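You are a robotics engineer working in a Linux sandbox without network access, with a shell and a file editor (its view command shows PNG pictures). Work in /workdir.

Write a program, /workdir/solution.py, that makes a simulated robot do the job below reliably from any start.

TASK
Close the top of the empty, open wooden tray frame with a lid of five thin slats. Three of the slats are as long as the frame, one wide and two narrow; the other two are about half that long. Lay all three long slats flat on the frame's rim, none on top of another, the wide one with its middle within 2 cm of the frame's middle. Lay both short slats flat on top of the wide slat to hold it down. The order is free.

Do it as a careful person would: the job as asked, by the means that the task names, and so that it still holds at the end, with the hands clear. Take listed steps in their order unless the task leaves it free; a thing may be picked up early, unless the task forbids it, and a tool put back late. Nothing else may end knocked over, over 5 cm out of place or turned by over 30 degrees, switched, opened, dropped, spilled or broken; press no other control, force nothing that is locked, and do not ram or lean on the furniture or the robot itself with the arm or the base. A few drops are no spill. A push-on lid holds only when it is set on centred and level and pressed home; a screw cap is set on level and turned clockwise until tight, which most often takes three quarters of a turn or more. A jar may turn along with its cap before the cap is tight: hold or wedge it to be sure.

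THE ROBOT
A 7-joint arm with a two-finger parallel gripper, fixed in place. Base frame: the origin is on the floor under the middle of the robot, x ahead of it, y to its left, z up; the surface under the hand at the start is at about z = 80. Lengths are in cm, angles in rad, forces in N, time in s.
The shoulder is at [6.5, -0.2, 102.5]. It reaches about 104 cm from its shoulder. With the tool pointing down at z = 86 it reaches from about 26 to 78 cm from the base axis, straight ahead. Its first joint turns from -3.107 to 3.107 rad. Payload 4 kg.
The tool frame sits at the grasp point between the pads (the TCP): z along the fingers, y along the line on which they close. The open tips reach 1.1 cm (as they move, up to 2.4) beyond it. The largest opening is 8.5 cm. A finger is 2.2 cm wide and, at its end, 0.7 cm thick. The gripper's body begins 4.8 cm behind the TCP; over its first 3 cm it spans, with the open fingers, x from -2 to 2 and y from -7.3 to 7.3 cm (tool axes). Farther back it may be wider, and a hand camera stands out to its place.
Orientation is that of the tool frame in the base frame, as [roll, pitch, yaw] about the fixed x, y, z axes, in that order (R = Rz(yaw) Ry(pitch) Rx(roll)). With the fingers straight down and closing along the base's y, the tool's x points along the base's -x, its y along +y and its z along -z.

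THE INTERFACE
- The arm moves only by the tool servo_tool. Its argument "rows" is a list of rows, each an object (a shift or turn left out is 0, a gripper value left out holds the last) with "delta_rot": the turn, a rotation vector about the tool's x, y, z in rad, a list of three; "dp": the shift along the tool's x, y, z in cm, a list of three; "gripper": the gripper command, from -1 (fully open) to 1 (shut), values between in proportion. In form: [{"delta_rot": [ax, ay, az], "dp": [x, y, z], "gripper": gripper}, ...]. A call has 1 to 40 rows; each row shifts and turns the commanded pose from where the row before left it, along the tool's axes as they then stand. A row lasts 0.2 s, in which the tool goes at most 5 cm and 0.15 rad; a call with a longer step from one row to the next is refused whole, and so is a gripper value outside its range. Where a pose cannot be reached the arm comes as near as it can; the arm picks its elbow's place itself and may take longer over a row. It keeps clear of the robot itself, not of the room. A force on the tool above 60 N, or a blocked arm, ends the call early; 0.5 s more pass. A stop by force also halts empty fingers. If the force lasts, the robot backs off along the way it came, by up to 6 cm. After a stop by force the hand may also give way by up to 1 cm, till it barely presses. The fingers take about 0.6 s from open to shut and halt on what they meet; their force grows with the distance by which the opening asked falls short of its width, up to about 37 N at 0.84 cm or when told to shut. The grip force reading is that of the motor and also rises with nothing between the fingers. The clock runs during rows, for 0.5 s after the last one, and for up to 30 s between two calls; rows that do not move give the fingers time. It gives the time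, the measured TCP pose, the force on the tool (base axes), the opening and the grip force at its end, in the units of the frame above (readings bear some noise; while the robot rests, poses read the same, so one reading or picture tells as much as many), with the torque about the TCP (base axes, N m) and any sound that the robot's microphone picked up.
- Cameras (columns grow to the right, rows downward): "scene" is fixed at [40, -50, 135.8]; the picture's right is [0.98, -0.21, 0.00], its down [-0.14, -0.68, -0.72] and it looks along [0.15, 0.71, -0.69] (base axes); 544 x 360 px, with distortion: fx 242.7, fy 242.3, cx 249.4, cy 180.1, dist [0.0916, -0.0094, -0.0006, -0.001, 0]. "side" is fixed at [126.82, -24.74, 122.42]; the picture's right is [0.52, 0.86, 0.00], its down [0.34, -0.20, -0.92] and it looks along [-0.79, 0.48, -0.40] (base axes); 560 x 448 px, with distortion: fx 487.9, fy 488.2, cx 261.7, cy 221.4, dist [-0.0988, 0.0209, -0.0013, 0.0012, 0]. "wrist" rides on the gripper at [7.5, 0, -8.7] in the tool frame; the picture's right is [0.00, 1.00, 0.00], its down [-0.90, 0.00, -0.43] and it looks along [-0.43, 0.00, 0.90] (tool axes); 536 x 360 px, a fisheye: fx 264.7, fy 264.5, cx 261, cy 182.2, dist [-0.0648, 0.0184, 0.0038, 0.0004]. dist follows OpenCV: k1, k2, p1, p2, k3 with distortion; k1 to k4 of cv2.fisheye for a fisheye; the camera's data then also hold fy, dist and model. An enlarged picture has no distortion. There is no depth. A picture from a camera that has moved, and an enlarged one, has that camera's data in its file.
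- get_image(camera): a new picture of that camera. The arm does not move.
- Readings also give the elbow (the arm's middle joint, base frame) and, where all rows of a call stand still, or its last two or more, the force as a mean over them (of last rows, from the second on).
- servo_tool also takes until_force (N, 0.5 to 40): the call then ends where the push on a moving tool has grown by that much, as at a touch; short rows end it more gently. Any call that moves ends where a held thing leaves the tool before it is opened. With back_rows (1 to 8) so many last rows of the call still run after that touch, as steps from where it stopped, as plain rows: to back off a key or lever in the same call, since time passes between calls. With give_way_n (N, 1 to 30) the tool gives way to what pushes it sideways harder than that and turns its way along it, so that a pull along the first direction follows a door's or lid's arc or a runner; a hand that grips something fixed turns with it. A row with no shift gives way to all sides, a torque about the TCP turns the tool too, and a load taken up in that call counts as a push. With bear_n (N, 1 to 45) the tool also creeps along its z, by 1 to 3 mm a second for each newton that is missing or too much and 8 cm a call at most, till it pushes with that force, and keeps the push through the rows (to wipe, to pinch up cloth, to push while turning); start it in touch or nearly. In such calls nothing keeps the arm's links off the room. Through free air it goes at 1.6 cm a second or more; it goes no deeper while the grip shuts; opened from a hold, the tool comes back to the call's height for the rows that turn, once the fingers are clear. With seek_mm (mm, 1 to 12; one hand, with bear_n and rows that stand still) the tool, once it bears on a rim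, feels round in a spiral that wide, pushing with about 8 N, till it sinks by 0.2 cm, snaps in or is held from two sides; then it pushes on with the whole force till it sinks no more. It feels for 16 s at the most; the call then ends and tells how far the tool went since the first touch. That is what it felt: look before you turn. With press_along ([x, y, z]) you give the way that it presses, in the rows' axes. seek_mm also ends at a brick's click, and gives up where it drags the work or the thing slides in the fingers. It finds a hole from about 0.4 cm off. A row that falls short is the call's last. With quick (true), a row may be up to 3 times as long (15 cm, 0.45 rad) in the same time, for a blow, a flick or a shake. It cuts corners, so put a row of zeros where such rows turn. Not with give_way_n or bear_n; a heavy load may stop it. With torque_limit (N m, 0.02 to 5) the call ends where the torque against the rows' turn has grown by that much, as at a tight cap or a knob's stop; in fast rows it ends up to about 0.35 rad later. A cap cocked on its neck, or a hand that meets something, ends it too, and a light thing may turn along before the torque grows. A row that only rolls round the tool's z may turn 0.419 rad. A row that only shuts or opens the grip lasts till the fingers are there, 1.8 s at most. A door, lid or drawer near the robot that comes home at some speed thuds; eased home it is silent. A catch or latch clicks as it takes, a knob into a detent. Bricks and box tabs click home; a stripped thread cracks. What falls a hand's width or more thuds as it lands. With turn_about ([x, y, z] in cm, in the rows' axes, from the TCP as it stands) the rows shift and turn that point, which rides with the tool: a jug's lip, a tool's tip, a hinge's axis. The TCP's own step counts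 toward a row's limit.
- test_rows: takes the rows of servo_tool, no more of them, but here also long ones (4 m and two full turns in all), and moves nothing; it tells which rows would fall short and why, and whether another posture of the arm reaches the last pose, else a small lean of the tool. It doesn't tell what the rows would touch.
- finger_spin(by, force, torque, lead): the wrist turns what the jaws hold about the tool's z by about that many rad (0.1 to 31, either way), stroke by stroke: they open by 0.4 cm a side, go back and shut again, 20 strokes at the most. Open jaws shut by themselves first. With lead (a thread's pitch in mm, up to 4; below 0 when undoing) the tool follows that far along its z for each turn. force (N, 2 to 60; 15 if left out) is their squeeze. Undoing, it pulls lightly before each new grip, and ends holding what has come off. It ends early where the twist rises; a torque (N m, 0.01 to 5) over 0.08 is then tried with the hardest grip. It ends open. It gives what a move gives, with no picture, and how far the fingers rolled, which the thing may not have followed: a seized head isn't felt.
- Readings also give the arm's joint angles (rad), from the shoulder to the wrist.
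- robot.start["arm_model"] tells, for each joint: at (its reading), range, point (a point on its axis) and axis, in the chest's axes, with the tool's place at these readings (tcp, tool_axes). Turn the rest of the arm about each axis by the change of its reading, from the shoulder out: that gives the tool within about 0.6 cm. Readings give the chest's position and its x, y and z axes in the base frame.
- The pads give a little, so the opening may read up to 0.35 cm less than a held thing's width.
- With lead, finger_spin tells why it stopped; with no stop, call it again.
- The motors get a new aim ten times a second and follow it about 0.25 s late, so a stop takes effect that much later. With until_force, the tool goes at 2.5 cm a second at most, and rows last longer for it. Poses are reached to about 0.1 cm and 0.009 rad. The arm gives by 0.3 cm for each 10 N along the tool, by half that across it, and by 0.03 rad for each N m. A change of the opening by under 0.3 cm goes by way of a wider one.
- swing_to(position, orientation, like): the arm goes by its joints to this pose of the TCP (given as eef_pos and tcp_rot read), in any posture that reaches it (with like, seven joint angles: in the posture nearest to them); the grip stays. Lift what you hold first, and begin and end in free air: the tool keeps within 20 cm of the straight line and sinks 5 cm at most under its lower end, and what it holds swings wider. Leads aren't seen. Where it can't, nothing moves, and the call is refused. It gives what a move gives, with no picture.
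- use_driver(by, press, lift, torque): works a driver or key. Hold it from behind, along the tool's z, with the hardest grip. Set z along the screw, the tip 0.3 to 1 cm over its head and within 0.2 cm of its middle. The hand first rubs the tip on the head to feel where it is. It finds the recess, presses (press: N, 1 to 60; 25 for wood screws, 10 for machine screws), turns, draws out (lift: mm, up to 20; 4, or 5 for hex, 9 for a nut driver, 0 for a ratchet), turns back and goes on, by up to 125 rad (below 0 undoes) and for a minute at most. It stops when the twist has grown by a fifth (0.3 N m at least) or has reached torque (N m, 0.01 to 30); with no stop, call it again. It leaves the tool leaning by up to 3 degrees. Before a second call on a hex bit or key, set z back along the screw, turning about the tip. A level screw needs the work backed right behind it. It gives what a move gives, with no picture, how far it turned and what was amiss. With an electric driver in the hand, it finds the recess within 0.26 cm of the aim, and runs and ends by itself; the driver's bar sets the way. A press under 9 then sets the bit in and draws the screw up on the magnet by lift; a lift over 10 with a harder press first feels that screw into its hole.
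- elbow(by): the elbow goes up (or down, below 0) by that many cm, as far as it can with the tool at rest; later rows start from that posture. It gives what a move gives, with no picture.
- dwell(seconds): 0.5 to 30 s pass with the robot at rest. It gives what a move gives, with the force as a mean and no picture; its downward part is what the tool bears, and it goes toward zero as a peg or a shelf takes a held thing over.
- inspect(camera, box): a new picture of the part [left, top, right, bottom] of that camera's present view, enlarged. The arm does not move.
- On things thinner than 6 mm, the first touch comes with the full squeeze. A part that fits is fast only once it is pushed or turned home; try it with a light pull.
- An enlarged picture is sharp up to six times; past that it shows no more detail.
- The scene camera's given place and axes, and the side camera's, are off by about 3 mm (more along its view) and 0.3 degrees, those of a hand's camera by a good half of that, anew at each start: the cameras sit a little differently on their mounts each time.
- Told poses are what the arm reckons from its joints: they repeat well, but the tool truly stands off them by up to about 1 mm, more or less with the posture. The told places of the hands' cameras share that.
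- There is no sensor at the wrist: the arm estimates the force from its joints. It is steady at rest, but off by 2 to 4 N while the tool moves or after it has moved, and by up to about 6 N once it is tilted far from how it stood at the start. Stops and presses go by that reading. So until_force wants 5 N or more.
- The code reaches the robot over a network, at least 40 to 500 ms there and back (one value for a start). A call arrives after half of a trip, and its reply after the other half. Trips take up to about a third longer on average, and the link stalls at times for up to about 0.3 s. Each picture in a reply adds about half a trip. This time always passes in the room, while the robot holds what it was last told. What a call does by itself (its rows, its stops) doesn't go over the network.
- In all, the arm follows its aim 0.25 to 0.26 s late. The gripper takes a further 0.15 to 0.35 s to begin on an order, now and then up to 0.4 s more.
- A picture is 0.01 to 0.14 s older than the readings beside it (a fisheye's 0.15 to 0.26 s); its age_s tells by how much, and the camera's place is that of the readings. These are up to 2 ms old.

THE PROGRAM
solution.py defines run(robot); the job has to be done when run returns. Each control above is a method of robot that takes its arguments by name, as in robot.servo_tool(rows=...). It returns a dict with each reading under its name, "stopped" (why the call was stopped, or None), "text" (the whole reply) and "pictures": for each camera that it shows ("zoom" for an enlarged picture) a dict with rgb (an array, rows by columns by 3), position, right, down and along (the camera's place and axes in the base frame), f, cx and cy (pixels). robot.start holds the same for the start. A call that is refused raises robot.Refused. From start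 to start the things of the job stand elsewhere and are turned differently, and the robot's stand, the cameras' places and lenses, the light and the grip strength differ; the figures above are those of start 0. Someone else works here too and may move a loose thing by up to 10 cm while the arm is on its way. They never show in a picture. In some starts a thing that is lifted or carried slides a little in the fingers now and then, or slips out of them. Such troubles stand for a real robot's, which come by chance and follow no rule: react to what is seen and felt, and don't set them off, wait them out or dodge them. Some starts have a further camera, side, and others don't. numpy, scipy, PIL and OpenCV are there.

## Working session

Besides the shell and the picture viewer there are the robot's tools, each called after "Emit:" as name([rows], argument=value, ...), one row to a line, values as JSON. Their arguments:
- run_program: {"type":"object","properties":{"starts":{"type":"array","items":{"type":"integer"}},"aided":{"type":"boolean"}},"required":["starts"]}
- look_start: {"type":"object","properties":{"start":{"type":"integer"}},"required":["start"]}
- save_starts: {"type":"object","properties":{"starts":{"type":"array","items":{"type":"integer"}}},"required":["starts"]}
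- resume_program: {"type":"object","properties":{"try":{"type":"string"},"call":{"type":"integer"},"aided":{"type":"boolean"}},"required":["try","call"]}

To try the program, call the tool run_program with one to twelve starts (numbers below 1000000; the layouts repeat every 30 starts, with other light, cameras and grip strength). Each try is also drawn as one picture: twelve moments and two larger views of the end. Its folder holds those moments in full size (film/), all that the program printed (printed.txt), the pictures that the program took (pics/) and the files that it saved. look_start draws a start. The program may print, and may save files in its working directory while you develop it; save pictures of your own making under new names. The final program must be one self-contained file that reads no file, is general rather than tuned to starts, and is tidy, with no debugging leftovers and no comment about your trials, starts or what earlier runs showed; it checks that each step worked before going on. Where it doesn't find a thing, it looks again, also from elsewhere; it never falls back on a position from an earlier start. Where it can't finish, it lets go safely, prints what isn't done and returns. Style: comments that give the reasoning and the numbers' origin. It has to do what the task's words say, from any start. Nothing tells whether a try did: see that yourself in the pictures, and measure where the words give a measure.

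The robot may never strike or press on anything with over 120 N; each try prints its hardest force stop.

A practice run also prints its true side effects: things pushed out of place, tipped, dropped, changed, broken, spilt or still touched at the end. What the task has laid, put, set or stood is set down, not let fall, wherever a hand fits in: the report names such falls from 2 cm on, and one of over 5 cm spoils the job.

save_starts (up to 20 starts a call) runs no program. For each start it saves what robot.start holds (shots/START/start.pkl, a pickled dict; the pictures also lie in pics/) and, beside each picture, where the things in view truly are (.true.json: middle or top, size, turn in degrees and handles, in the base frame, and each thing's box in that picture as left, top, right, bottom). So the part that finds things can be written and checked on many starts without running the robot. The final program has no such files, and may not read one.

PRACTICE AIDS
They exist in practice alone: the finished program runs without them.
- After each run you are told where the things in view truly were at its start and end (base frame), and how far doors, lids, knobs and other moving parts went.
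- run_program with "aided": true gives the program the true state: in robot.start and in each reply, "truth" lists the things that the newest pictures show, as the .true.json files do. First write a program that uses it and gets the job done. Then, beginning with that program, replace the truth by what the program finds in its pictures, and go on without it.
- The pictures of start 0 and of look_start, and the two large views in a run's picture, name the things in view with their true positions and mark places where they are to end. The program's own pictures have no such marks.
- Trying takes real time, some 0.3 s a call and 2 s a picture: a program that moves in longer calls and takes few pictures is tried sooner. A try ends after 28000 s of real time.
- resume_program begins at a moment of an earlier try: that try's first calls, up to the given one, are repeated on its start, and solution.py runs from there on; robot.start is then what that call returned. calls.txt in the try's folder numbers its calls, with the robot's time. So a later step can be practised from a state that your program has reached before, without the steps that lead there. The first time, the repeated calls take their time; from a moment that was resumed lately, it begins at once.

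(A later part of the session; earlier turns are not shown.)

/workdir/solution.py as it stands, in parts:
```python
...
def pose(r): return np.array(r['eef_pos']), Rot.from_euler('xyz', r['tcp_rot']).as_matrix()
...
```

View /workdir/runs/005_start0/hand.png

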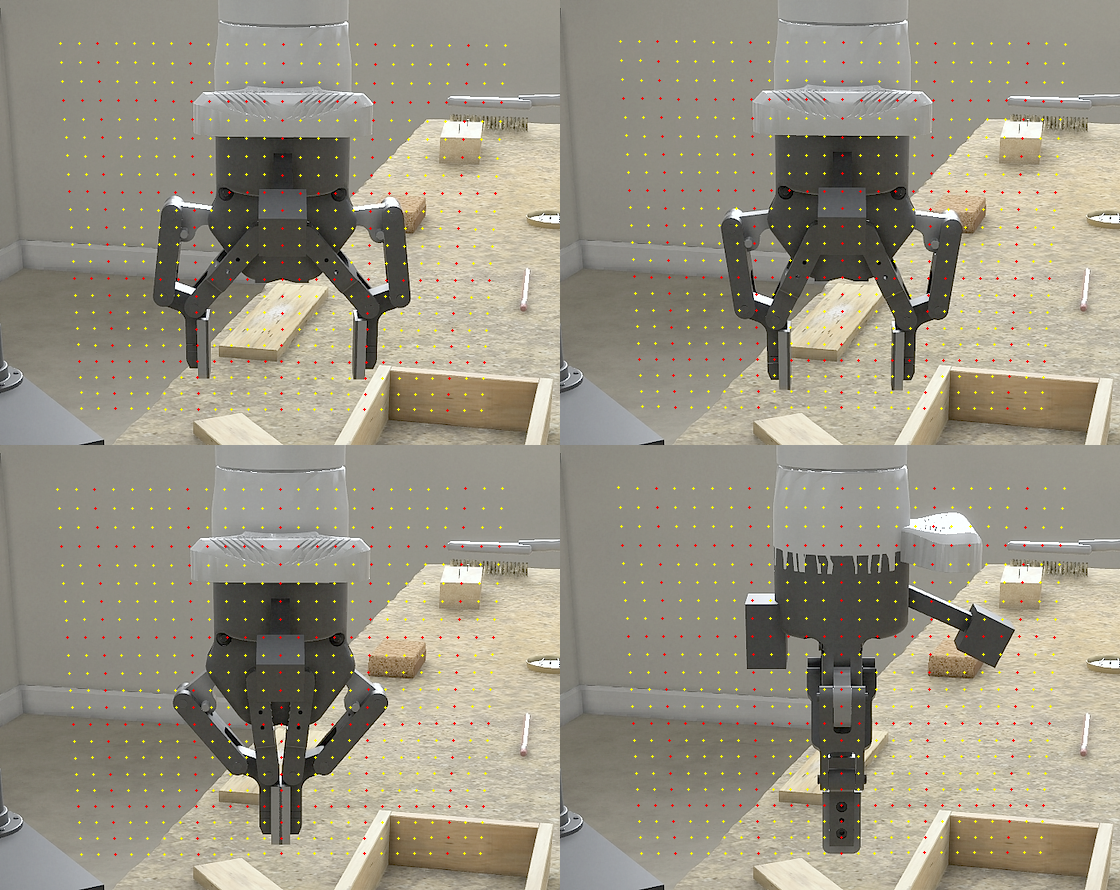

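```bash
cd /workdir; cat > aided.py <<'E'
import numpy as np, pickle, itertools
from scipy.spatial.transform import Rotation as Rot
UP=np.array([0,0,1.0]); TABLE=80.0
SIZES={'frame':(23.6,15.0,4.6),'wide':(23.6,6.0,1.2),'narrow':(23.6,4.6,1.2),'short':(12.6,4.6,1.2)}
NAMES={'tray frame':'frame','wide slat':'wide','long slat':'narrow','short slat':'short'}
REACH=71.8; FLIP=np.diag([1.0,-1,-1])
def rot(axis,a): return Rot.from_rotvec(np.asarray(axis,float)*a).as_matrix()
def wrap(a): return (a+np.pi)%(2*np.pi)-np.pi
def tip(w): return np.sqrt(5.71**2-(w/2-0.49)**2)-3.22
class Pose:
    def __init__(s,p,R): s.p=np.asarray(p,float); s.R=np.asarray(R,float)
    def __matmul__(s,o): return Pose(s.p+s.R@o.p,s.R@o.R)
    def inv(s): return Pose(-s.R.T@s.p,s.R.T)
    def of(s,q): return np.asarray(q)@s.R.T+s.p
    def shifted(s,d): return Pose(s.p+d,s.R)
def tool(p,heading,tilt=0.0): return Pose(p,rot(UP,heading)@FLIP@rot([0,1,0],tilt))
HALF=Pose([0,0,0],rot(UP,np.pi))
class Arm:
    def __init__(s,robot):
        s.robot=robot; s.read(robot.start); s.shoulder=np.array([6.0,0,102.5]); s.cmd=s.pose
    def read(s,r):
        s.r=r; s.pose=Pose(r['eef_pos'],Rot.from_euler('xyz',r['tcp_rot']).as_matrix()); s.width=r['width']; return r
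    def az(s,p): return np.arctan2(p[1]-s.shoulder[1],p[0]-s.shoulder[0])
    def stretch(s,T): return np.linalg.norm(T.p-31*T.R[:,2]-s.shoulder)
    def split(s,T):
        z=T.R[:,2]; ax=np.cross(-UP,z); n=np.linalg.norm(ax); lean=ax/n*np.arctan2(n,-z[2]) if n>1e-9 else ax
        x=rot(lean,-1)@T.R[:,0]; az=s.az(T.p)
        return np.r_[np.hypot(*(T.p-s.shoulder)[:2]),az,T.p[2],wrap(np.arctan2(x[1],x[0])-az),(rot(UP,-az)@lean)[:2]]
    def join(s,k):
        Z=rot(UP,k[1]); return Pose([*(s.shoulder+Z@[k[0],0,0])[:2],k[2]],Z@rot([k[4],k[5],0],1)@rot(UP,k[3])@FLIP)
    def ok(s,T): return 26<s.stretch(T)<REACH and abs(s.split(T)[3])<2.5
    def drawn_in(s,T):
        k=s.split(T)
        while s.stretch(s.join(k))>REACH and k[0]>30: k[0]-=0.2
        return s.join(k)
    def move(s,*goals,width=None,step=4.0,touch=None,rest=0,tag=''):
        poses=[s.pose]
        for T in goals:
            a,b=s.split(poses[-1]),s.split(T)
            fine=[s.join(a+(b-a)*f) for f in np.linspace(0,1,9)]
            d=max(np.linalg.norm(q.p-p.p) for p,q in zip(fine,fine[1:]))*8
            an=max(Rot.from_matrix(p.R.T@q.R).magnitude() for p,q in zip(fine,fine[1:]))*8
            n=int(max(1,np.ceil(d/step),np.ceil(an/0.13)))
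            poses+=[s.join(a+(b-a)*(i+1)/n) for i in range(n)]
        poses+=[poses[-1]]*rest
        rows=[]
        for p,q in zip(poses,poses[1:]):
            D=p.inv()@q; row={'dp':D.p.tolist(),'delta_rot':Rot.from_matrix(D.R).as_rotvec().tolist()}
            if width is not None: row['gripper']=float(np.clip(1-width/4.25,-1,1))
            rows.append(row)
        for i in range(0,len(rows),40):
            s.read(s.robot.servo_tool(rows=rows[i:i+40],**({'until_force':touch} if touch else {})))
            if s.r['stopped']: break
        T=poses[-1]
        print(f"{tag:8s} t={s.r['time_s']:.0f} err",np.round(s.pose.p-T.p,2),np.round(Rot.from_matrix(s.pose.R@T.R.T).as_rotvec(),3),'w',s.width,s.r['finger_force'],'F',s.r['wrist_force'],'q',np.round(s.r['joint angles'],1),(s.r['stopped'] or '')[:90], [l for l in s.r['text'].split('\n') if ':' not in l or 'reach' in l or 'sound' in l or 'hear' in l])
        return s.r['stopped']
    def grip(s,w): s.move(s.pose,width=w,rest=2,tag='grip')
class Job:
    def __init__(s,robot): s.robot=robot; s.arm=Arm(robot); s.log=[]
    def look(s,tag):
        r=s.robot.get_image(camera='wrist')
        s.log.append(dict(tag=tag,pic=r['pictures']['wrist'],truth=r['truth'],p=s.arm.pose.p,R=s.arm.pose.R,width=s.arm.width))
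        pickle.dump(s.log,open('log.pkl','wb'))
        s.see(r['truth'])
    def see(s,truth):
        for t in truth:
            if t['name'] not in NAMES: continue
            k=NAMES[t['name']]; T=Pose(t['centre'],rot(UP,np.radians(t['yaw'])))
            same=[o for o in s.things if o['kind']==k]
            if len(same)<(2 if k in('narrow','short') else 1) and s.first: s.things.append(dict(kind=k,T=T,tilt=t['tilt'])); continue
            o=min(same,key=lambda o:np.linalg.norm(o['T'].p-T.p))
            d=np.linalg.norm(o['T'].p-T.p)
            if d>0.4 or t['tilt']>1: print('   TRUTH MOVED',k,np.round(o['T'].p,1),'->',t)
            if T.R[:,0]@o['T'].R[:,0]<0: T=T@HALF
            o['T']=T; o['tilt']=t['tilt']
    def view(s,T,tag,high=15):
        a=s.arm; best=None
        for S in (T,T@HALF):
            h=np.arctan2(S.R[1,0],S.R[0,0])
            if abs(wrap(h-a.az(T.p)))>1.6: continue
            for lean in np.radians(np.arange(0,50,5)):
                az=a.az(T.p); R=rot([np.sin(az),-np.cos(az),0],lean)@tool(T.p,h).R
                V=Pose(T.p+R@[1.5,0,-high],R)
                if a.ok(V): best=V; break
        a.move(a.drawn_in(Pose([*a.pose.p[:2],max(a.pose.p[2],93)],a.pose.R)),best,width=8.5,rest=1,tag='view')
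        s.look(tag)
    def grips(s,o):
        L,W,H=SIZES[o['kind']]; out=[]
        for flip,t,off in itertools.product((0,1),range(0,41,10),(3.5,1.5,0,-3,-6,-8) if L>20 else (0,-2,2)):
            t=np.radians(t); G=tool([0,0,0],0,t); G.p=np.array([off,0,-H/2+0.2+1.1*np.sin(t)])-tip(W)*G.R[:,2]
            if flip: G=HALF@G
            T=o['T']@G
            if s.arm.ok(T) and s.arm.ok(T.shifted(-3*T.R[:,2])):
                out.append((4*t+0.2*abs(off-(3.5 if L>20 else 0))+0.3*abs(s.arm.split(T)[3]),G))
        return [g for c,g in sorted(out,key=lambda x:x[0])]
    def lay_pose(s,kind,G,slot,roll0):
        L,W,H=SIZES[kind]; F=s.frame['T']@s.side; out=[]
        for flip,r in itertools.product((0,1),range(roll0,25,2)):
            r=np.radians(r); piv=np.array([0,max(-W/2,-7.5-slot[1]),-H/2])
            S=F@Pose(slot,np.eye(3))@Pose(piv,rot([1,0,0],r))@Pose(-piv,np.eye(3))
            if flip: S=S@HALF
            T=S@G
            if s.arm.ok(T.shifted(2.5*UP)): out.append((6*r+0.3*abs(s.arm.split(T)[3]),T,r))
        return min(out,key=lambda x:x[0])[1:] if out else (None,None)
    def shove(s,o,d,dist,floor):
        a=s.arm; L,W,H=SIZES[o['kind']]; az=a.az(o['T'].p); h=np.arctan2(d[1],d[0]); sg=1
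        if abs(wrap(h-az))>np.pi/2: h+=np.pi; sg=-1
        for t in np.radians(range(0,55,5)):
            T=tool([0,0,0],h,t)
            low=0.3+(2.2*np.sin(t) if sg>0 else 0)
            corner=o['T'].p-d*(W/2+(max(0,H-low)*np.tan(t) if sg<0 else 0)); corner[2]=floor+low
            T.p=corner-T.R@[1.1*sg,0,tip(7.5)]
            B=T.shifted(-d*0.9)
            if a.ok(B.shifted(2.5*UP)) and a.ok(T.shifted(d*dist+2.5*UP)): break
        print('shove tilt',np.degrees(t),'dist',dist)
        a.move(a.drawn_in(B.shifted(7*UP)),B.shifted(2.5*UP),width=7.5,tag='shove0')
        a.move(B,step=0.5,touch=8,tag='shove1')
        a.move(T.shifted(d*dist),step=0.3 if dist<3 else 0.6,touch=10,tag='shove2')
        E=a.pose.shifted(-0.5*d); a.move(E,a.drawn_in(E.shifted(3*UP)),a.drawn_in(E.shifted(8*UP)),step=2,tag='shove3')
        o['T']=o['T'].shifted(d*dist)
    def lay(s,o,slot,roll0=0):
        a=s.arm; L,W,H=SIZES[o['kind']]
        for attempt in range(6):
            while True:
                was=o['T'].p.copy(); s.view(o['T'],'slat')
                if np.linalg.norm(was-o['T'].p)<1.5: break
            print('SLAT',o['kind'],o['T'].p,o['tilt'])
            if o['tilt']>3: print('TILTED; give up'); return False
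            gs=[G for G in s.grips(o) if s.lay_pose(o['kind'],G,slot,roll0)[0] is not None]
            if not gs:
                d=o['T'].R[:,1]*np.sign(o['T'].R[:,1]@(a.shoulder-o['T'].p)); s.shove(o,d,10,TABLE); continue
            G=gs[0]; T=o['T']@G; print('grip',G.p,np.degrees(np.arccos(-G.R[2,2])))
            a.move(a.drawn_in(T.shifted(-8*T.R[:,2])),T.shifted(-3*T.R[:,2]),width=W+1.8,tag='hover')
            a.move(T,step=0.5,touch=8,tag='down')
            a.grip(0)
            if abs(a.width-W)>0.5: print('MISSED'); a.grip(W+1.8); continue
            G=o['T'].inv()@a.pose
            U=a.drawn_in(a.pose.shifted(9*UP))
            st=a.move(a.pose.shifted(-3*T.R[:,2]),U,step=2,rest=1,tag='lift')
            o['T']=a.pose@G.inv(); s.look('lifted')
            if abs(a.width-W)>0.5: print('LOST'); s.look('lost'); continue
            P,r=s.lay_pose(o['kind'],G,slot,roll0); print('roll',np.degrees(r))
            a.move(a.drawn_in(P.shifted(4.5*UP)),step=3,rest=1,tag='carry')
            o['T']=a.pose@G.inv(); s.look('carried')
            if abs(a.width-W)>0.5: print('LOST'); s.look('lost'); continue
            P,r=s.lay_pose(o['kind'],G,slot,roll0)
            a.move(P.shifted(2.5*UP),P.shifted(1.5*UP),step=2,tag='near')
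            a.move(P.shifted(-0.3*UP),step=0.2,touch=5,tag='touch')
            a.grip(W+0.5)
            a.move(a.pose.shifted(2.5*UP),a.drawn_in(a.pose.shifted(6*UP)),step=1.5,tag='rise')
            o['T']=P@G.inv(); s.view(s.frame['T'].shifted(3*UP),'lid')
            print('LAID',o['kind'],np.round((s.frame['T']@s.side).inv().of(o['T'].p),2),'want',slot,'tilt',o['tilt'])
            return True
    def close_gap(s,o,y):
        F=s.frame['T']@s.side; dist=y-F.inv().of(o['T'].p)[1]
        s.shove(o,F.R[:,1],dist,TABLE+4.6); s.view(s.frame['T'].shifted(3*UP),'lid')
        print('PUSHED',o['kind'],np.round((s.frame['T']@s.side).inv().of(o['T'].p),2),'want',y)
    def run(s):
        a=s.arm; s.things=[]; s.first=True; s.see(s.robot.start['truth']); s.first=False
        for i,az in enumerate((1.2,0.45,-0.3)):
            T=a.join([48,az,122,0,0,-0.5])
            if i==0: a.read(s.robot.swing_to(position=T.p.tolist(),orientation=Rot.from_matrix(T.R).as_euler('xyz').tolist(),like=[az,0,0,1.5,0,1.2,0]))
            a.move(T,rest=1,tag='survey'); s.look('survey')
        by=lambda k:sorted([o for o in s.things if o['kind']==k],key=lambda o:np.linalg.norm(o['T'].p[:2]))
        s.frame=by('frame')[0]; F=s.frame['T']
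        s.view(F.shifted(3*UP),'frame'); F=s.frame['T']
        s.side=Pose([0,0,0],np.eye(3)) if F.R[:,1]@(F.p-a.shoulder)>0 else HALF
        n1,n2=by('narrow'); w=by('wide')[0]; s1,s2=by('short')
        if not s.lay(n1,[0,5.3,2.9]): return
        if not s.lay(w,[0,-1.9,2.9]): return
        s.close_gap(w,0)
        if not s.lay(n2,[0,-6.5,2.9],8): return
        s.close_gap(n2,-5.3)
        if not s.lay(s1,[6.5,0,4.1]): return
        if not s.lay(s2,[-6.5,0,4.1]): return
def run(robot): Job(robot).run()
E
cp aided.py solution.py
```

```text
(no output)
```

Emit:
run_program(starts=[0], aided=true)

```text
start 0: the program ran to its end; ended at 180 s after 96 calls; force stops 0; side effects: none; picture: runs/006_start0/film.png
truly, at the start (base frame, cm): long slat middle [85.6, 19.9, 80.6], turned -110.0 degrees; tray frame middle [50.2, 36.1, 82.3], turned 135.0 degrees; long slat middle [68.9, -4.7, 80.6], turned 58.0 degrees; wide slat middle [9.2, 45.1, 80.6], turned 135.0 degrees; short slat middle [54.4, 4.2, 80.6], turned 140.0 degrees; short slat middle [38.9, 24.7, 80.6], turned 175.0 degrees; dry leaf middle [42.3, 59.3, 80.5], turned 71.0 degrees; pencil middle [12.7, 76.4, 80.4], turned 138.0 degrees
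truly, at the end (base frame, cm): long slat middle [46.4, 32.3, 85.2], turned 135.0 degrees; tray frame middle [50.2, 36.1, 82.3], turned 135.0 degrees; long slat middle [54.1, 39.8, 85.2], turned -45.0 degrees; wide slat middle [50.2, 36.1, 85.2], turned -45.0 degrees; short slat middle [45.6, 40.7, 86.4], turned -45.0 degrees; short slat middle [54.8, 31.5, 86.4], turned 135.0 degrees; dry leaf middle [58.4, 48.3, 80.3], turned 78.0 degrees; dry leaf middle [56.5, 55.4, 80.5], turned -16.0 degrees; dry leaf middle [42.3, 59.3, 80.5], turned 71.0 degrees; dry leaf middle [79.2, 28.3, 80.2], turned 66.0 degrees; dry leaf middle [69.4, 59.0, 80.4], turned -178.0 degrees; dry leaf middle [81.4, 44.3, 80.5], turned 106.0 degrees; dry leaf middle [55.2, 66.9, 80.2], turned 36.0 degrees; dry leaf middle [71.3, 61.3, 80.7], turned -78.0 degrees; dry leaf middle [66.6, 69.8, 80.3], turned 164.0 degrees; dry leaf middle [74.3, 65.9, 80.4], turned 82.0 degrees
'centre': [54.8, 31.5, 90.4], 'size': [12.6, 4.6, 1.2], 'yaw': 135.0, 'tilt': 0, 'foot_top_z': [89.8, 91.0]}
near     t=141 err [-0.    0.03 -0.02] [-0.003 -0.004 -0.007] w 4.6 36.8 F [-0.1, 0.7, -0.2] q [ 0.9  0.8  0.7  1.2 -0.6  1.3 -1. ]  []
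touch    t=143 err [0.04 0.04 0.76] [-0.     0.003  0.001] w 4.6 36.9 F [-1.0, 0.2, 1.2] q [ 0.9  0.9  0.7  1.2 -0.6  1.3 -1. ] stopped in row 8: the force on the tool changed by as much as was asked; the commanded pos []
grip     t=145 err [0.01 0.   0.  ] [0. 0. 0.] w 5.08 0.0 F [-0.7, 0.0, 0.4] q [ 0.9  0.9  0.7  1.2 -0.6  1.3 -1. ]  []
rise     t=147 err [-0.01 -0.04  0.02] [0. 0. 0.] w 5.08 0.0 F [0.5, 0.8, -2.6] q [ 0.9  0.8  0.7  1.1 -0.5  1.4 -1. ]  []
view     t=149 err [-0.08  0.03  0.01] [ 0.003 -0.003  0.   ] w 8.47 0.0 F [1.5, 0.2, -1.2] q [ 1.   0.7  0.8  1.1 -0.5  1.5 -1.1]  []
LAID short [6.51 0.   4.1 ] want [6.5, 0, 4.1] tilt 0
view     t=152 err [ 0.06 -0.1  -0.09] [ 0.003  0.004 -0.004] w 8.47 0.0 F [-0.2, 2.1, -1.0] q [ 0.5  0.6  0.8  1.5 -0.4  1.2 -0.4]  []
SLAT short [54.4  4.2 80.6] 0
grip [0.         0.         1.79553321] 0.0
hover    t=154 err [ 0.06 -0.02 -0.02] [-0.    -0.003  0.004] w 6.4 0.1 F [-0.3, 1.1, -1.2] q [ 0.5  0.7  0.7  1.7 -0.5  1.  -0.3]  []
down     t=156 err [-0.03  0.01 -0.05] [-0.002 -0.001  0.004] w 6.4 0.0 F [1.4, 1.8, 0.2] q [ 0.5  0.7  0.7  1.7 -0.6  0.9 -0.3]  []
grip     t=157 err [-0.03  0.06  0.06] [ 0.     0.    -0.008] w 4.6 37.2 F [0.9, 0.8, -0.4] q [ 0.5  0.7  0.7  1.7 -0.6  0.9 -0.3]  []
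lift     t=159 err [-0.02  0.    0.04] [0. 0. 0.] w 4.6 36.1 F [0.4, 1.3, -1.9] q [ 0.6  0.6  0.8  1.6 -0.5  1.1 -0.4]  []
roll 0.0
carry    t=165 err [-0.06  0.01 -0.14] [-0.004  0.005  0.001] w 4.6 36.9 F [-0.6, 1.1, -0.6] q [ 0.8  0.7 -0.   1.2  0.   1.2  1.5]  []
near     t=166 err [-0.04 -0.01  0.02] [ 0.003 -0.003 -0.   ] w 4.6 36.9 F [0.6, 0.5, -0.1] q [ 0.8  0.7 -0.1  1.3  0.   1.1  1.5]  []
touch    t=169 err [0.02 0.05 0.29] [ 0.003 -0.003 -0.   ] w 4.6 36.7 F [0.3, -0.2, 4.4] q [ 0.8  0.7 -0.1  1.3  0.   1.1  1.5]  []
grip     t=171 err [-0.04 -0.03 -0.28] [-0.001  0.001  0.   ] w 5.08 0.0 F [1.1, 0.2, 0.2] q [ 0.8  0.8 -0.1  1.3  0.   1.1  1.5]  []
rise     t=173 err [ 0.01 -0.04  0.08] [ 0.  0. -0.] w 5.08 0.0 F [-0.1, 0.5, -0.9] q [ 0.8  0.7 -0.   1.2  0.   1.2  1.5]  []
view     t=179 err [ 0.01  0.01 -0.07] [-0.003 -0.001  0.001] w 8.47 0.1 F [0.4, 1.7, 0.3] q [ 1.   0.7  0.7  1.1 -0.4  1.5 -1.2]  []
LAID short [-6.51  0.    4.1 ] want [-6.5, 0, 4.1] tilt 0
```

View /workdir/runs/006_start0/film.png

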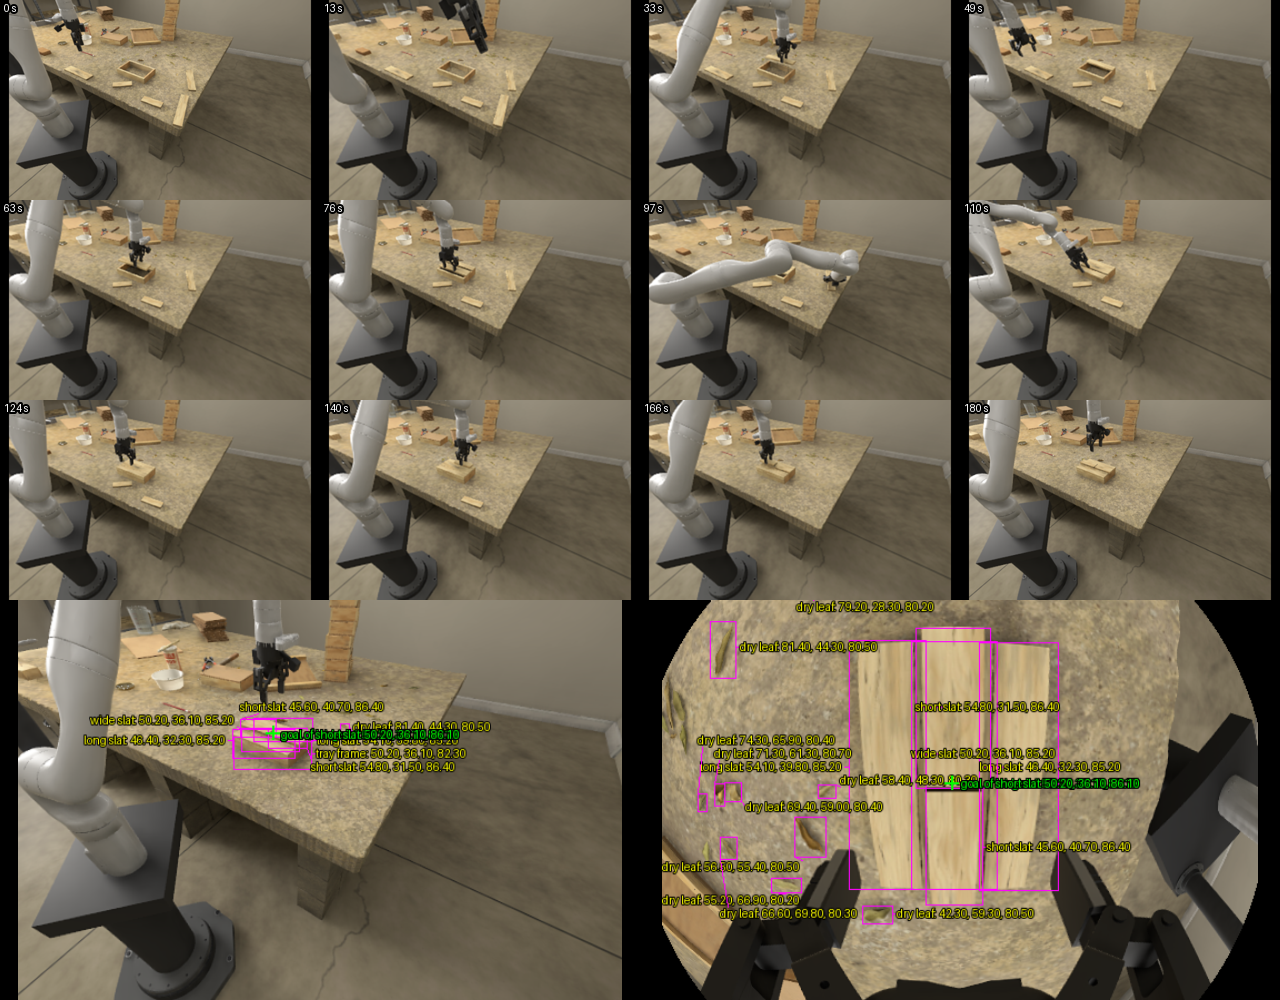

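```bash
cd /workdir; grep -E "^(touch|shove|PUSHED|LAID|grip|down|roll)" runs/006_start0/printed.txt | cut -c1-150 | head -50; cat > sheet.py <<'E'
import pickle,sys,numpy as np,cv2
L=pickle.load(open(sys.argv[1]+'/log.pkl','rb'))
idx=[int(a) for a in sys.argv[2:]] or range(len(L))
ims=[]
for i in idx:
    im=L[i]['pic']['rgb'][:,:,::-1].copy(); cv2.putText(im,f"{i} {L[i]['tag']}",(5,20),0,0.6,(0,255,255),2); ims.append(im)
while len(ims)%3: ims.append(ims[0]*0)
cv2.imwrite('v/sheet.png',np.vstack([np.hstack(ims[i:i+3]) for i in range(0,len(ims),3)]))
print([(i,l['tag']) for i,l in enumerate(L)])
E
python3 sheet.py runs/006_start0 0 1 2 3 4 6 10 13 15 17 20 25
```

```text
grip [3.5        0.         1.79553321] 0.0
down     t=25 err [-0.07  0.   -0.1 ] [-0.004 -0.002 -0.001] w 6.4 0.0 F [-0.2, 0.0, -0.1] q [ 0.   1.   0.1  1.  -0.1  1.2  1.1]  []
grip     t=27 err [0.   0.03 0.03] [0.008 0.006 0.   ] w 4.6 36.2 F [-0.2, 0.7, -1.1] q [ 0.   1.   0.1  0.9 -0.1  1.2  1.1]  []
roll 0.0
touch    t=37 err [ 0.02 -0.06  0.36] [ 0.011  0.006 -0.004] w 4.6 36.5 F [0.9, 1.6, 2.1] q [ 0.8  0.9  0.5  1.  -0.4  1.3 -1.2] stopped in row 10: th
grip     t=39 err [ 0.    0.01 -0.01] [-0.01  -0.007  0.   ] w 5.08 0.0 F [0.5, 2.0, 0.0] q [ 0.9  0.9  0.5  1.  -0.4  1.3 -1.2]  []
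LAID narrow [0.14 5.37 2.9 ] want [0, 5.3, 2.9] tilt 0
grip [3.5        0.         1.50874254] 0.0
down     t=53 err [ 0.01 -0.03  0.08] [ 0.001  0.006 -0.   ] w 7.81 0.0 F [-0.3, 1.8, 0.3] q [ 1.4  0.7 -0.2  1.7  0.2  0.8  0.6]  []
grip     t=55 err [-0.01  0.01  0.01] [0.001 0.001 0.   ] w 6.01 36.4 F [-0.8, 1.9, -0.2] q [ 1.4  0.7 -0.2  1.7  0.2  0.8  0.6]  []
roll 0.0
touch    t=67 err [0.06 0.02 0.3 ] [ 0.004 -0.001 -0.004] w 6.01 36.5 F [0.1, 0.3, 3.7] q [ 0.9  0.8  0.6  1.4 -0.4  1.1 -1.1]  []
grip     t=69 err [ 0.   -0.01  0.  ] [-0.001  0.001 -0.001] w 6.51 0.1 F [1.5, 1.1, -1.3] q [ 0.9  0.8  0.6  1.4 -0.4  1.1 -1.1]  []
LAID wide [ 0.   -1.84  2.9 ] want [0, -1.9, 2.9] tilt 0
shove tilt 0.0 dist 1.838477631085027
shove0   t=76 err [-0.07  0.07  0.03] [-0.004  0.003 -0.   ] w 7.52 0.2 F [1.1, 0.9, -0.4] q [ 0.8  0.6  0.2  1.5 -0.2  1.   0.2]  []
shove1   t=78 err [-0.   -0.    0.06] [ 0.004  0.004 -0.002] w 7.52 0.1 F [-0.5, 1.0, 0.4] q [ 0.8  0.6  0.2  1.6 -0.2  0.9  0.3]  []
shove2   t=80 err [ 0.01 -0.03 -0.04] [ 0.002 -0.004  0.001] w 7.52 0.2 F [-2.4, 0.5, -0.9] q [ 0.8  0.7  0.2  1.5 -0.2  1.   0.2]  []
shove3   t=82 err [-0.04 -0.04 -0.02] [ 0.001 -0.001 -0.002] w 7.52 0.1 F [0.8, 1.4, -2.5] q [ 0.8  0.6  0.2  1.4 -0.1  1.2  0.2]  []
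PUSHED wide [0.  0.  2.9] want 0
grip [ 4.41126155e+00 -5.40223733e-16  1.98894239e+00] 39.99999999999999
down     t=95 err [-0.03  0.04 -0.05] [ 0.001 -0.002  0.002] w 6.4 0.0 F [0.1, 0.5, -0.4] q [-0.1  1.3 -0.2  0.5 -0.5  1.2  1.4]  []
grip     t=97 err [ 0.01 -0.03  0.05] [ 0.  0. -0.] w 4.6 36.4 F [0.1, 1.3, -1.2] q [-0.1  1.3 -0.2  0.5 -0.5  1.2  1.4]  []
roll 8.0
touch    t=108 err [ 0.02 -0.05  0.3 ] [ 0.     0.002 -0.002] w 4.6 37.2 F [1.0, 2.4, 0.5] q [ 1.8  1.   1.1  1.7 -0.2  0.9 -1.7] stopped in row 9: th
grip     t=110 err [-0.01  0.    0.  ] [-0.     0.     0.001] w 5.08 0.1 F [0.9, 2.4, -0.2] q [ 1.8  1.   1.1  1.7 -0.2  0.9 -1.7]  []
LAID narrow [-0.   -6.65  2.9 ] want [0, -6.5, 2.9] tilt 0
shove tilt 0.0 dist 1.346803743153555
shove0   t=118 err [0.01 0.01 0.  ] [-0.003  0.002 -0.   ] w 7.48 0.0 F [-0.7, 1.0, 0.7] q [ 0.9  0.5  0.4  1.7 -0.2  0.9  0.3]  []
shove1   t=120 err [ 0.07  0.02 -0.12] [-0.001  0.    -0.001] w 7.48 0.1 F [0.9, 1.9, 0.6] q [ 0.9  0.6  0.4  1.7 -0.3  0.9  0.4]  []
shove2   t=122 err [-0.1   0.03  0.03] [ 0.002 -0.005  0.006] w 7.48 0.1 F [-0.9, 0.7, -1.5] q [ 0.9  0.6  0.4  1.7 -0.3  0.9  0.3]  []
shove3   t=124 err [-0.04 -0.11  0.11] [ 0.001  0.001 -0.002] w 7.48 0.0 F [-0.6, 0.7, -1.9] q [ 0.9  0.5  0.4  1.6 -0.2  1.1  0.3]  []
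PUSHED narrow [ 0.   -5.37  2.9 ] want -5.3
grip [0.         0.         1.79553321] 0.0
down     t=134 err [ 0.02 -0.01  0.02] [-0.004  0.     0.005] w 6.4 0.2 F [-0.7, 2.1, 0.6] q [ 1.   0.6  0.5  2.  -0.4  0.7 -0.3]  []
grip     t=136 err [0.   0.01 0.02] [ 0.002 -0.002  0.   ] w 4.6 36.7 F [-0.3, 2.1, 0.7] q [ 1.   0.6  0.5  2.  -0.4  0.7 -0.3]  []
roll 0.0
touch    t=143 err [0.04 0.04 0.76] [-0.     0.003  0.001] w 4.6 36.9 F [-1.0, 0.2, 1.2] q [ 0.9  0.9  0.7  1.2 -0.6  1.3 -1. ] stopped in row 8: the 
grip     t=145 err [0.01 0.   0.  ] [0. 0. 0.] w 5.08 0.0 F [-0.7, 0.0, 0.4] q [ 0.9  0.9  0.7  1.2 -0.6  1.3 -1. ]  []
LAID short [6.51 0.   4.1 ] want [6.5, 0, 4.1] tilt 0
grip [0.         0.         1.79553321] 0.0
down     t=156 err [-0.03  0.01 -0.05] [-0.002 -0.001  0.004] w 6.4 0.0 F [1.4, 1.8, 0.2] q [ 0.5  0.7  0.7  1.7 -0.6  0.9 -0.3]  []
grip     t=157 err [-0.03  0.06  0.06] [ 0.     0.    -0.008] w 4.6 37.2 F [0.9, 0.8, -0.4] q [ 0.5  0.7  0.7  1.7 -0.6  0.9 -0.3]  []
roll 0.0
touch    t=169 err [0.02 0.05 0.29] [ 0.003 -0.003 -0.   ] w 4.6 36.7 F [0.3, -0.2, 4.4] q [ 0.8  0.7 -0.1  1.3  0.   1.1  1.5]  []
grip     t=171 err [-0.04 -0.03 -0.28] [-0.001  0.001  0.   ] w 5.08 0.0 F [1.1, 0.2, 0.2] q [ 0.8  0.8 -0.1  1.3  0.   1.1  1.5]  []
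LAID short [-6.51  0.    4.1 ] want [-6.5, 0, 4.1] tilt 0
[(0, 'survey'), (1, 'survey'), (2, 'survey'), (3, 'frame'), (4, 'slat'), (5, 'lifted'), (6, 'carried'), (7, 'lid'), (8, 'slat'), (9, 'lifted'), (10, 'carried'), (11, 'lid'), (12, 'lid'), (13, 'slat'), (14, 'lifted'), (15, 'carried'), (16, 'lid'), (17, 'lid'), (18, 'slat'), (19, 'lifted'), (20, 'carried'), (21, 'lid'), (22, 'slat'), (23, 'lifted'), (24, 'carried'), (25, 'lid')]
```

View /workdir/v/sheet.png

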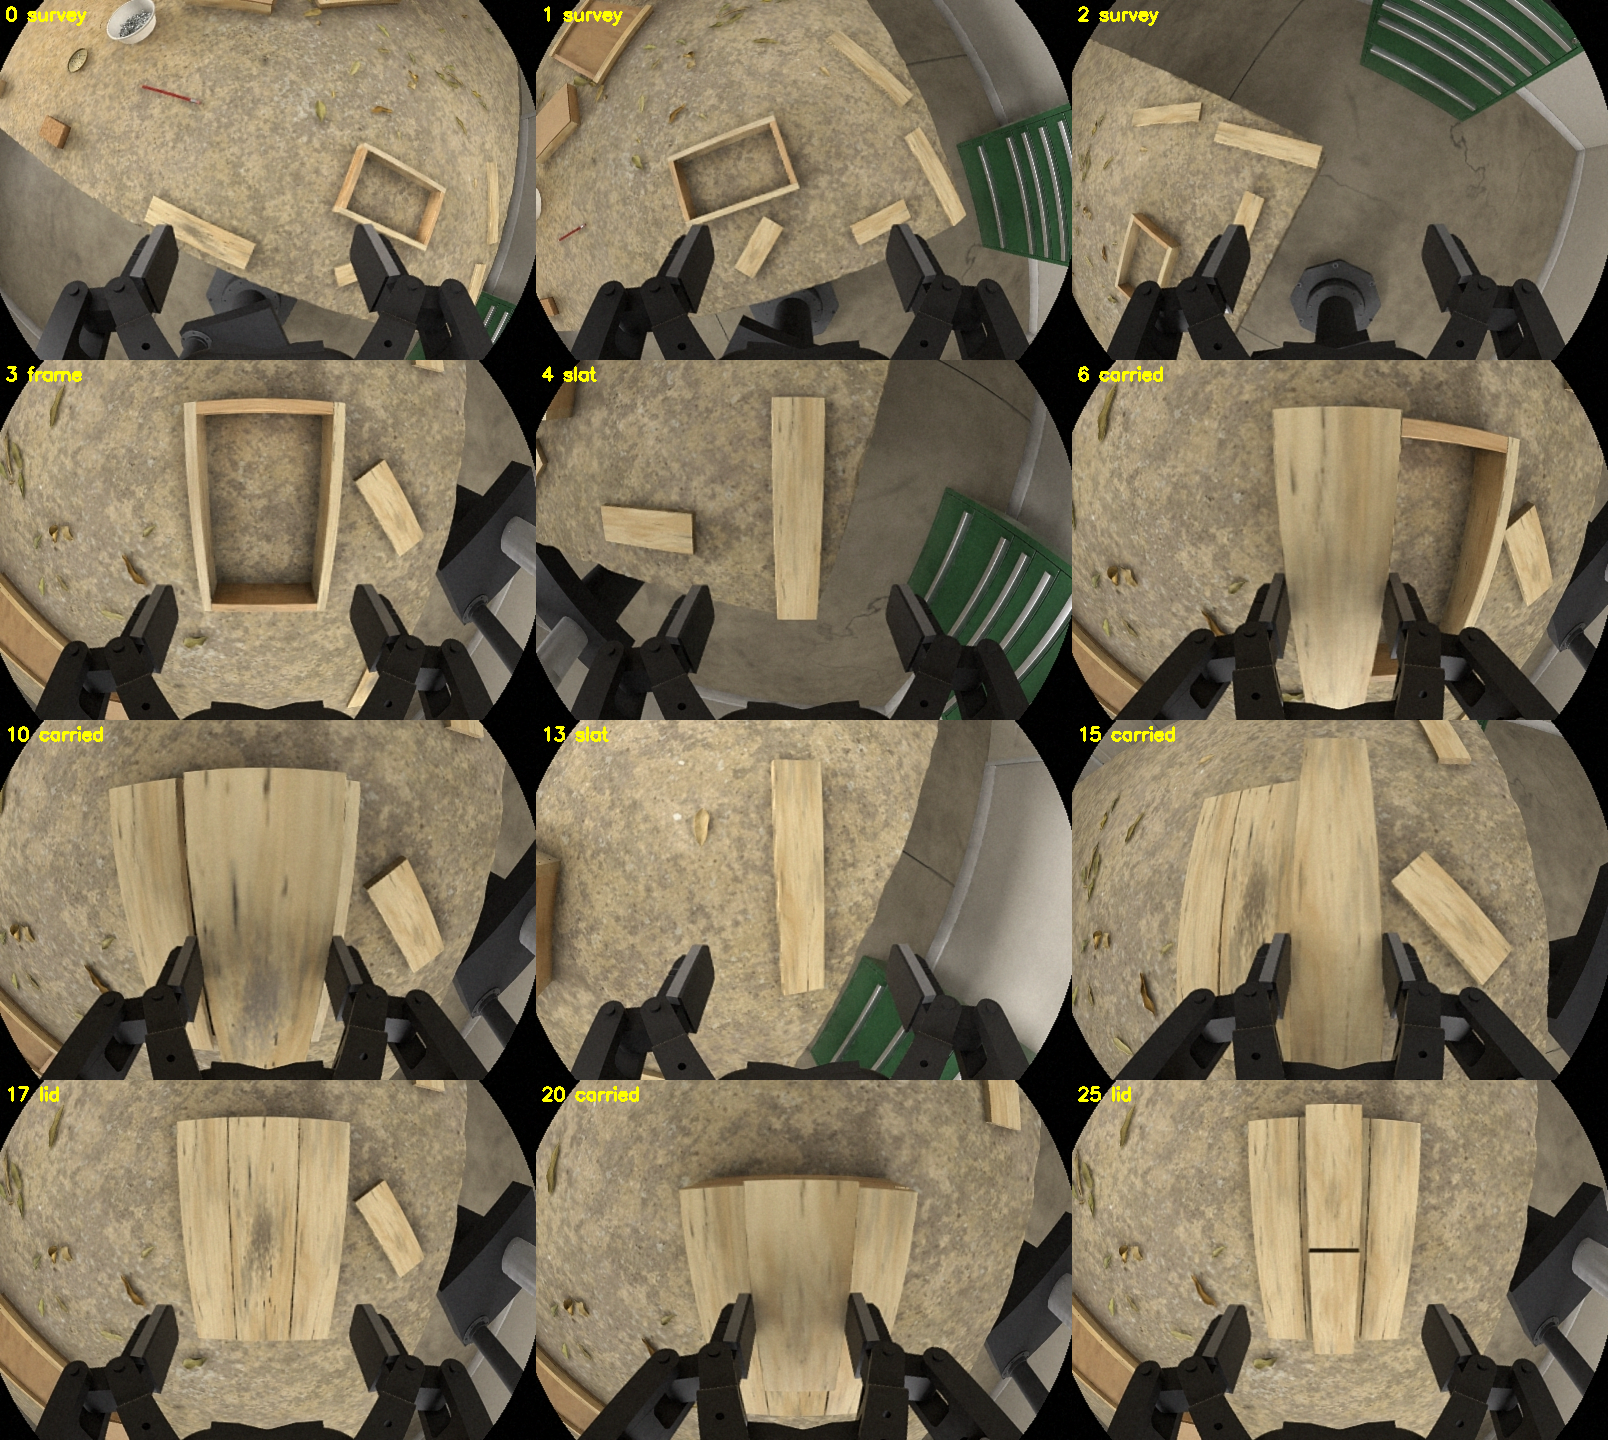

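```bash
cd /workdir; python3 - <<'E'
s=open('aided.py').read()
s=s.replace("UP=np.array","import builtins\n_f=open('trace.txt','w')\ndef print(*a): builtins.print(*a,file=_f,flush=True)\nUP=np.array",1)
s=s.replace("poses=[s.pose]\n","poses=[s.cmd]\n")
s=s.replace("        T=poses[-1]\n","""        T=poses[-1]
        if s.r['stopped'] or np.linalg.norm(s.pose.p-T.p)>0.5: s.cmd=s.pose
        else: s.cmd=Pose(T.p+0.3*(s.pose.p-T.p),rot(Rot.from_matrix(s.pose.R@T.R.T).as_rotvec(),0.3)@T.R)
""")
s=s.replace("like=[az,0,0,1.5,0,1.2,0]))","like=[az,0,0,1.5,0,1.2,0])); a.cmd=a.pose")
s=s.replace("[48,az,122,0,0,-0.5]","[46,az,122,0,0,-0.35]")
s=s.replace("step=0.2,touch=5","step=0.2,touch=7")
s=s.replace("if d>0.4 or t['tilt']>1","if d>0.3 or t['tilt']>1")
s=s.replace("        pickle.dump(s.log,open('log.pkl','wb'))\n","")
s=s.replace("def run(robot): Job(robot).run()","def run(robot):\n    j=Job(robot)\n    try: j.run()\n    finally: pickle.dump(j.log,open('log.pkl','wb'))")
open('aided.py','w').write(s)
E
cp aided.py solution.py; df -h . | tail -1
```

```text
/dev/vda        252G  1.5G   80G   2% /
```

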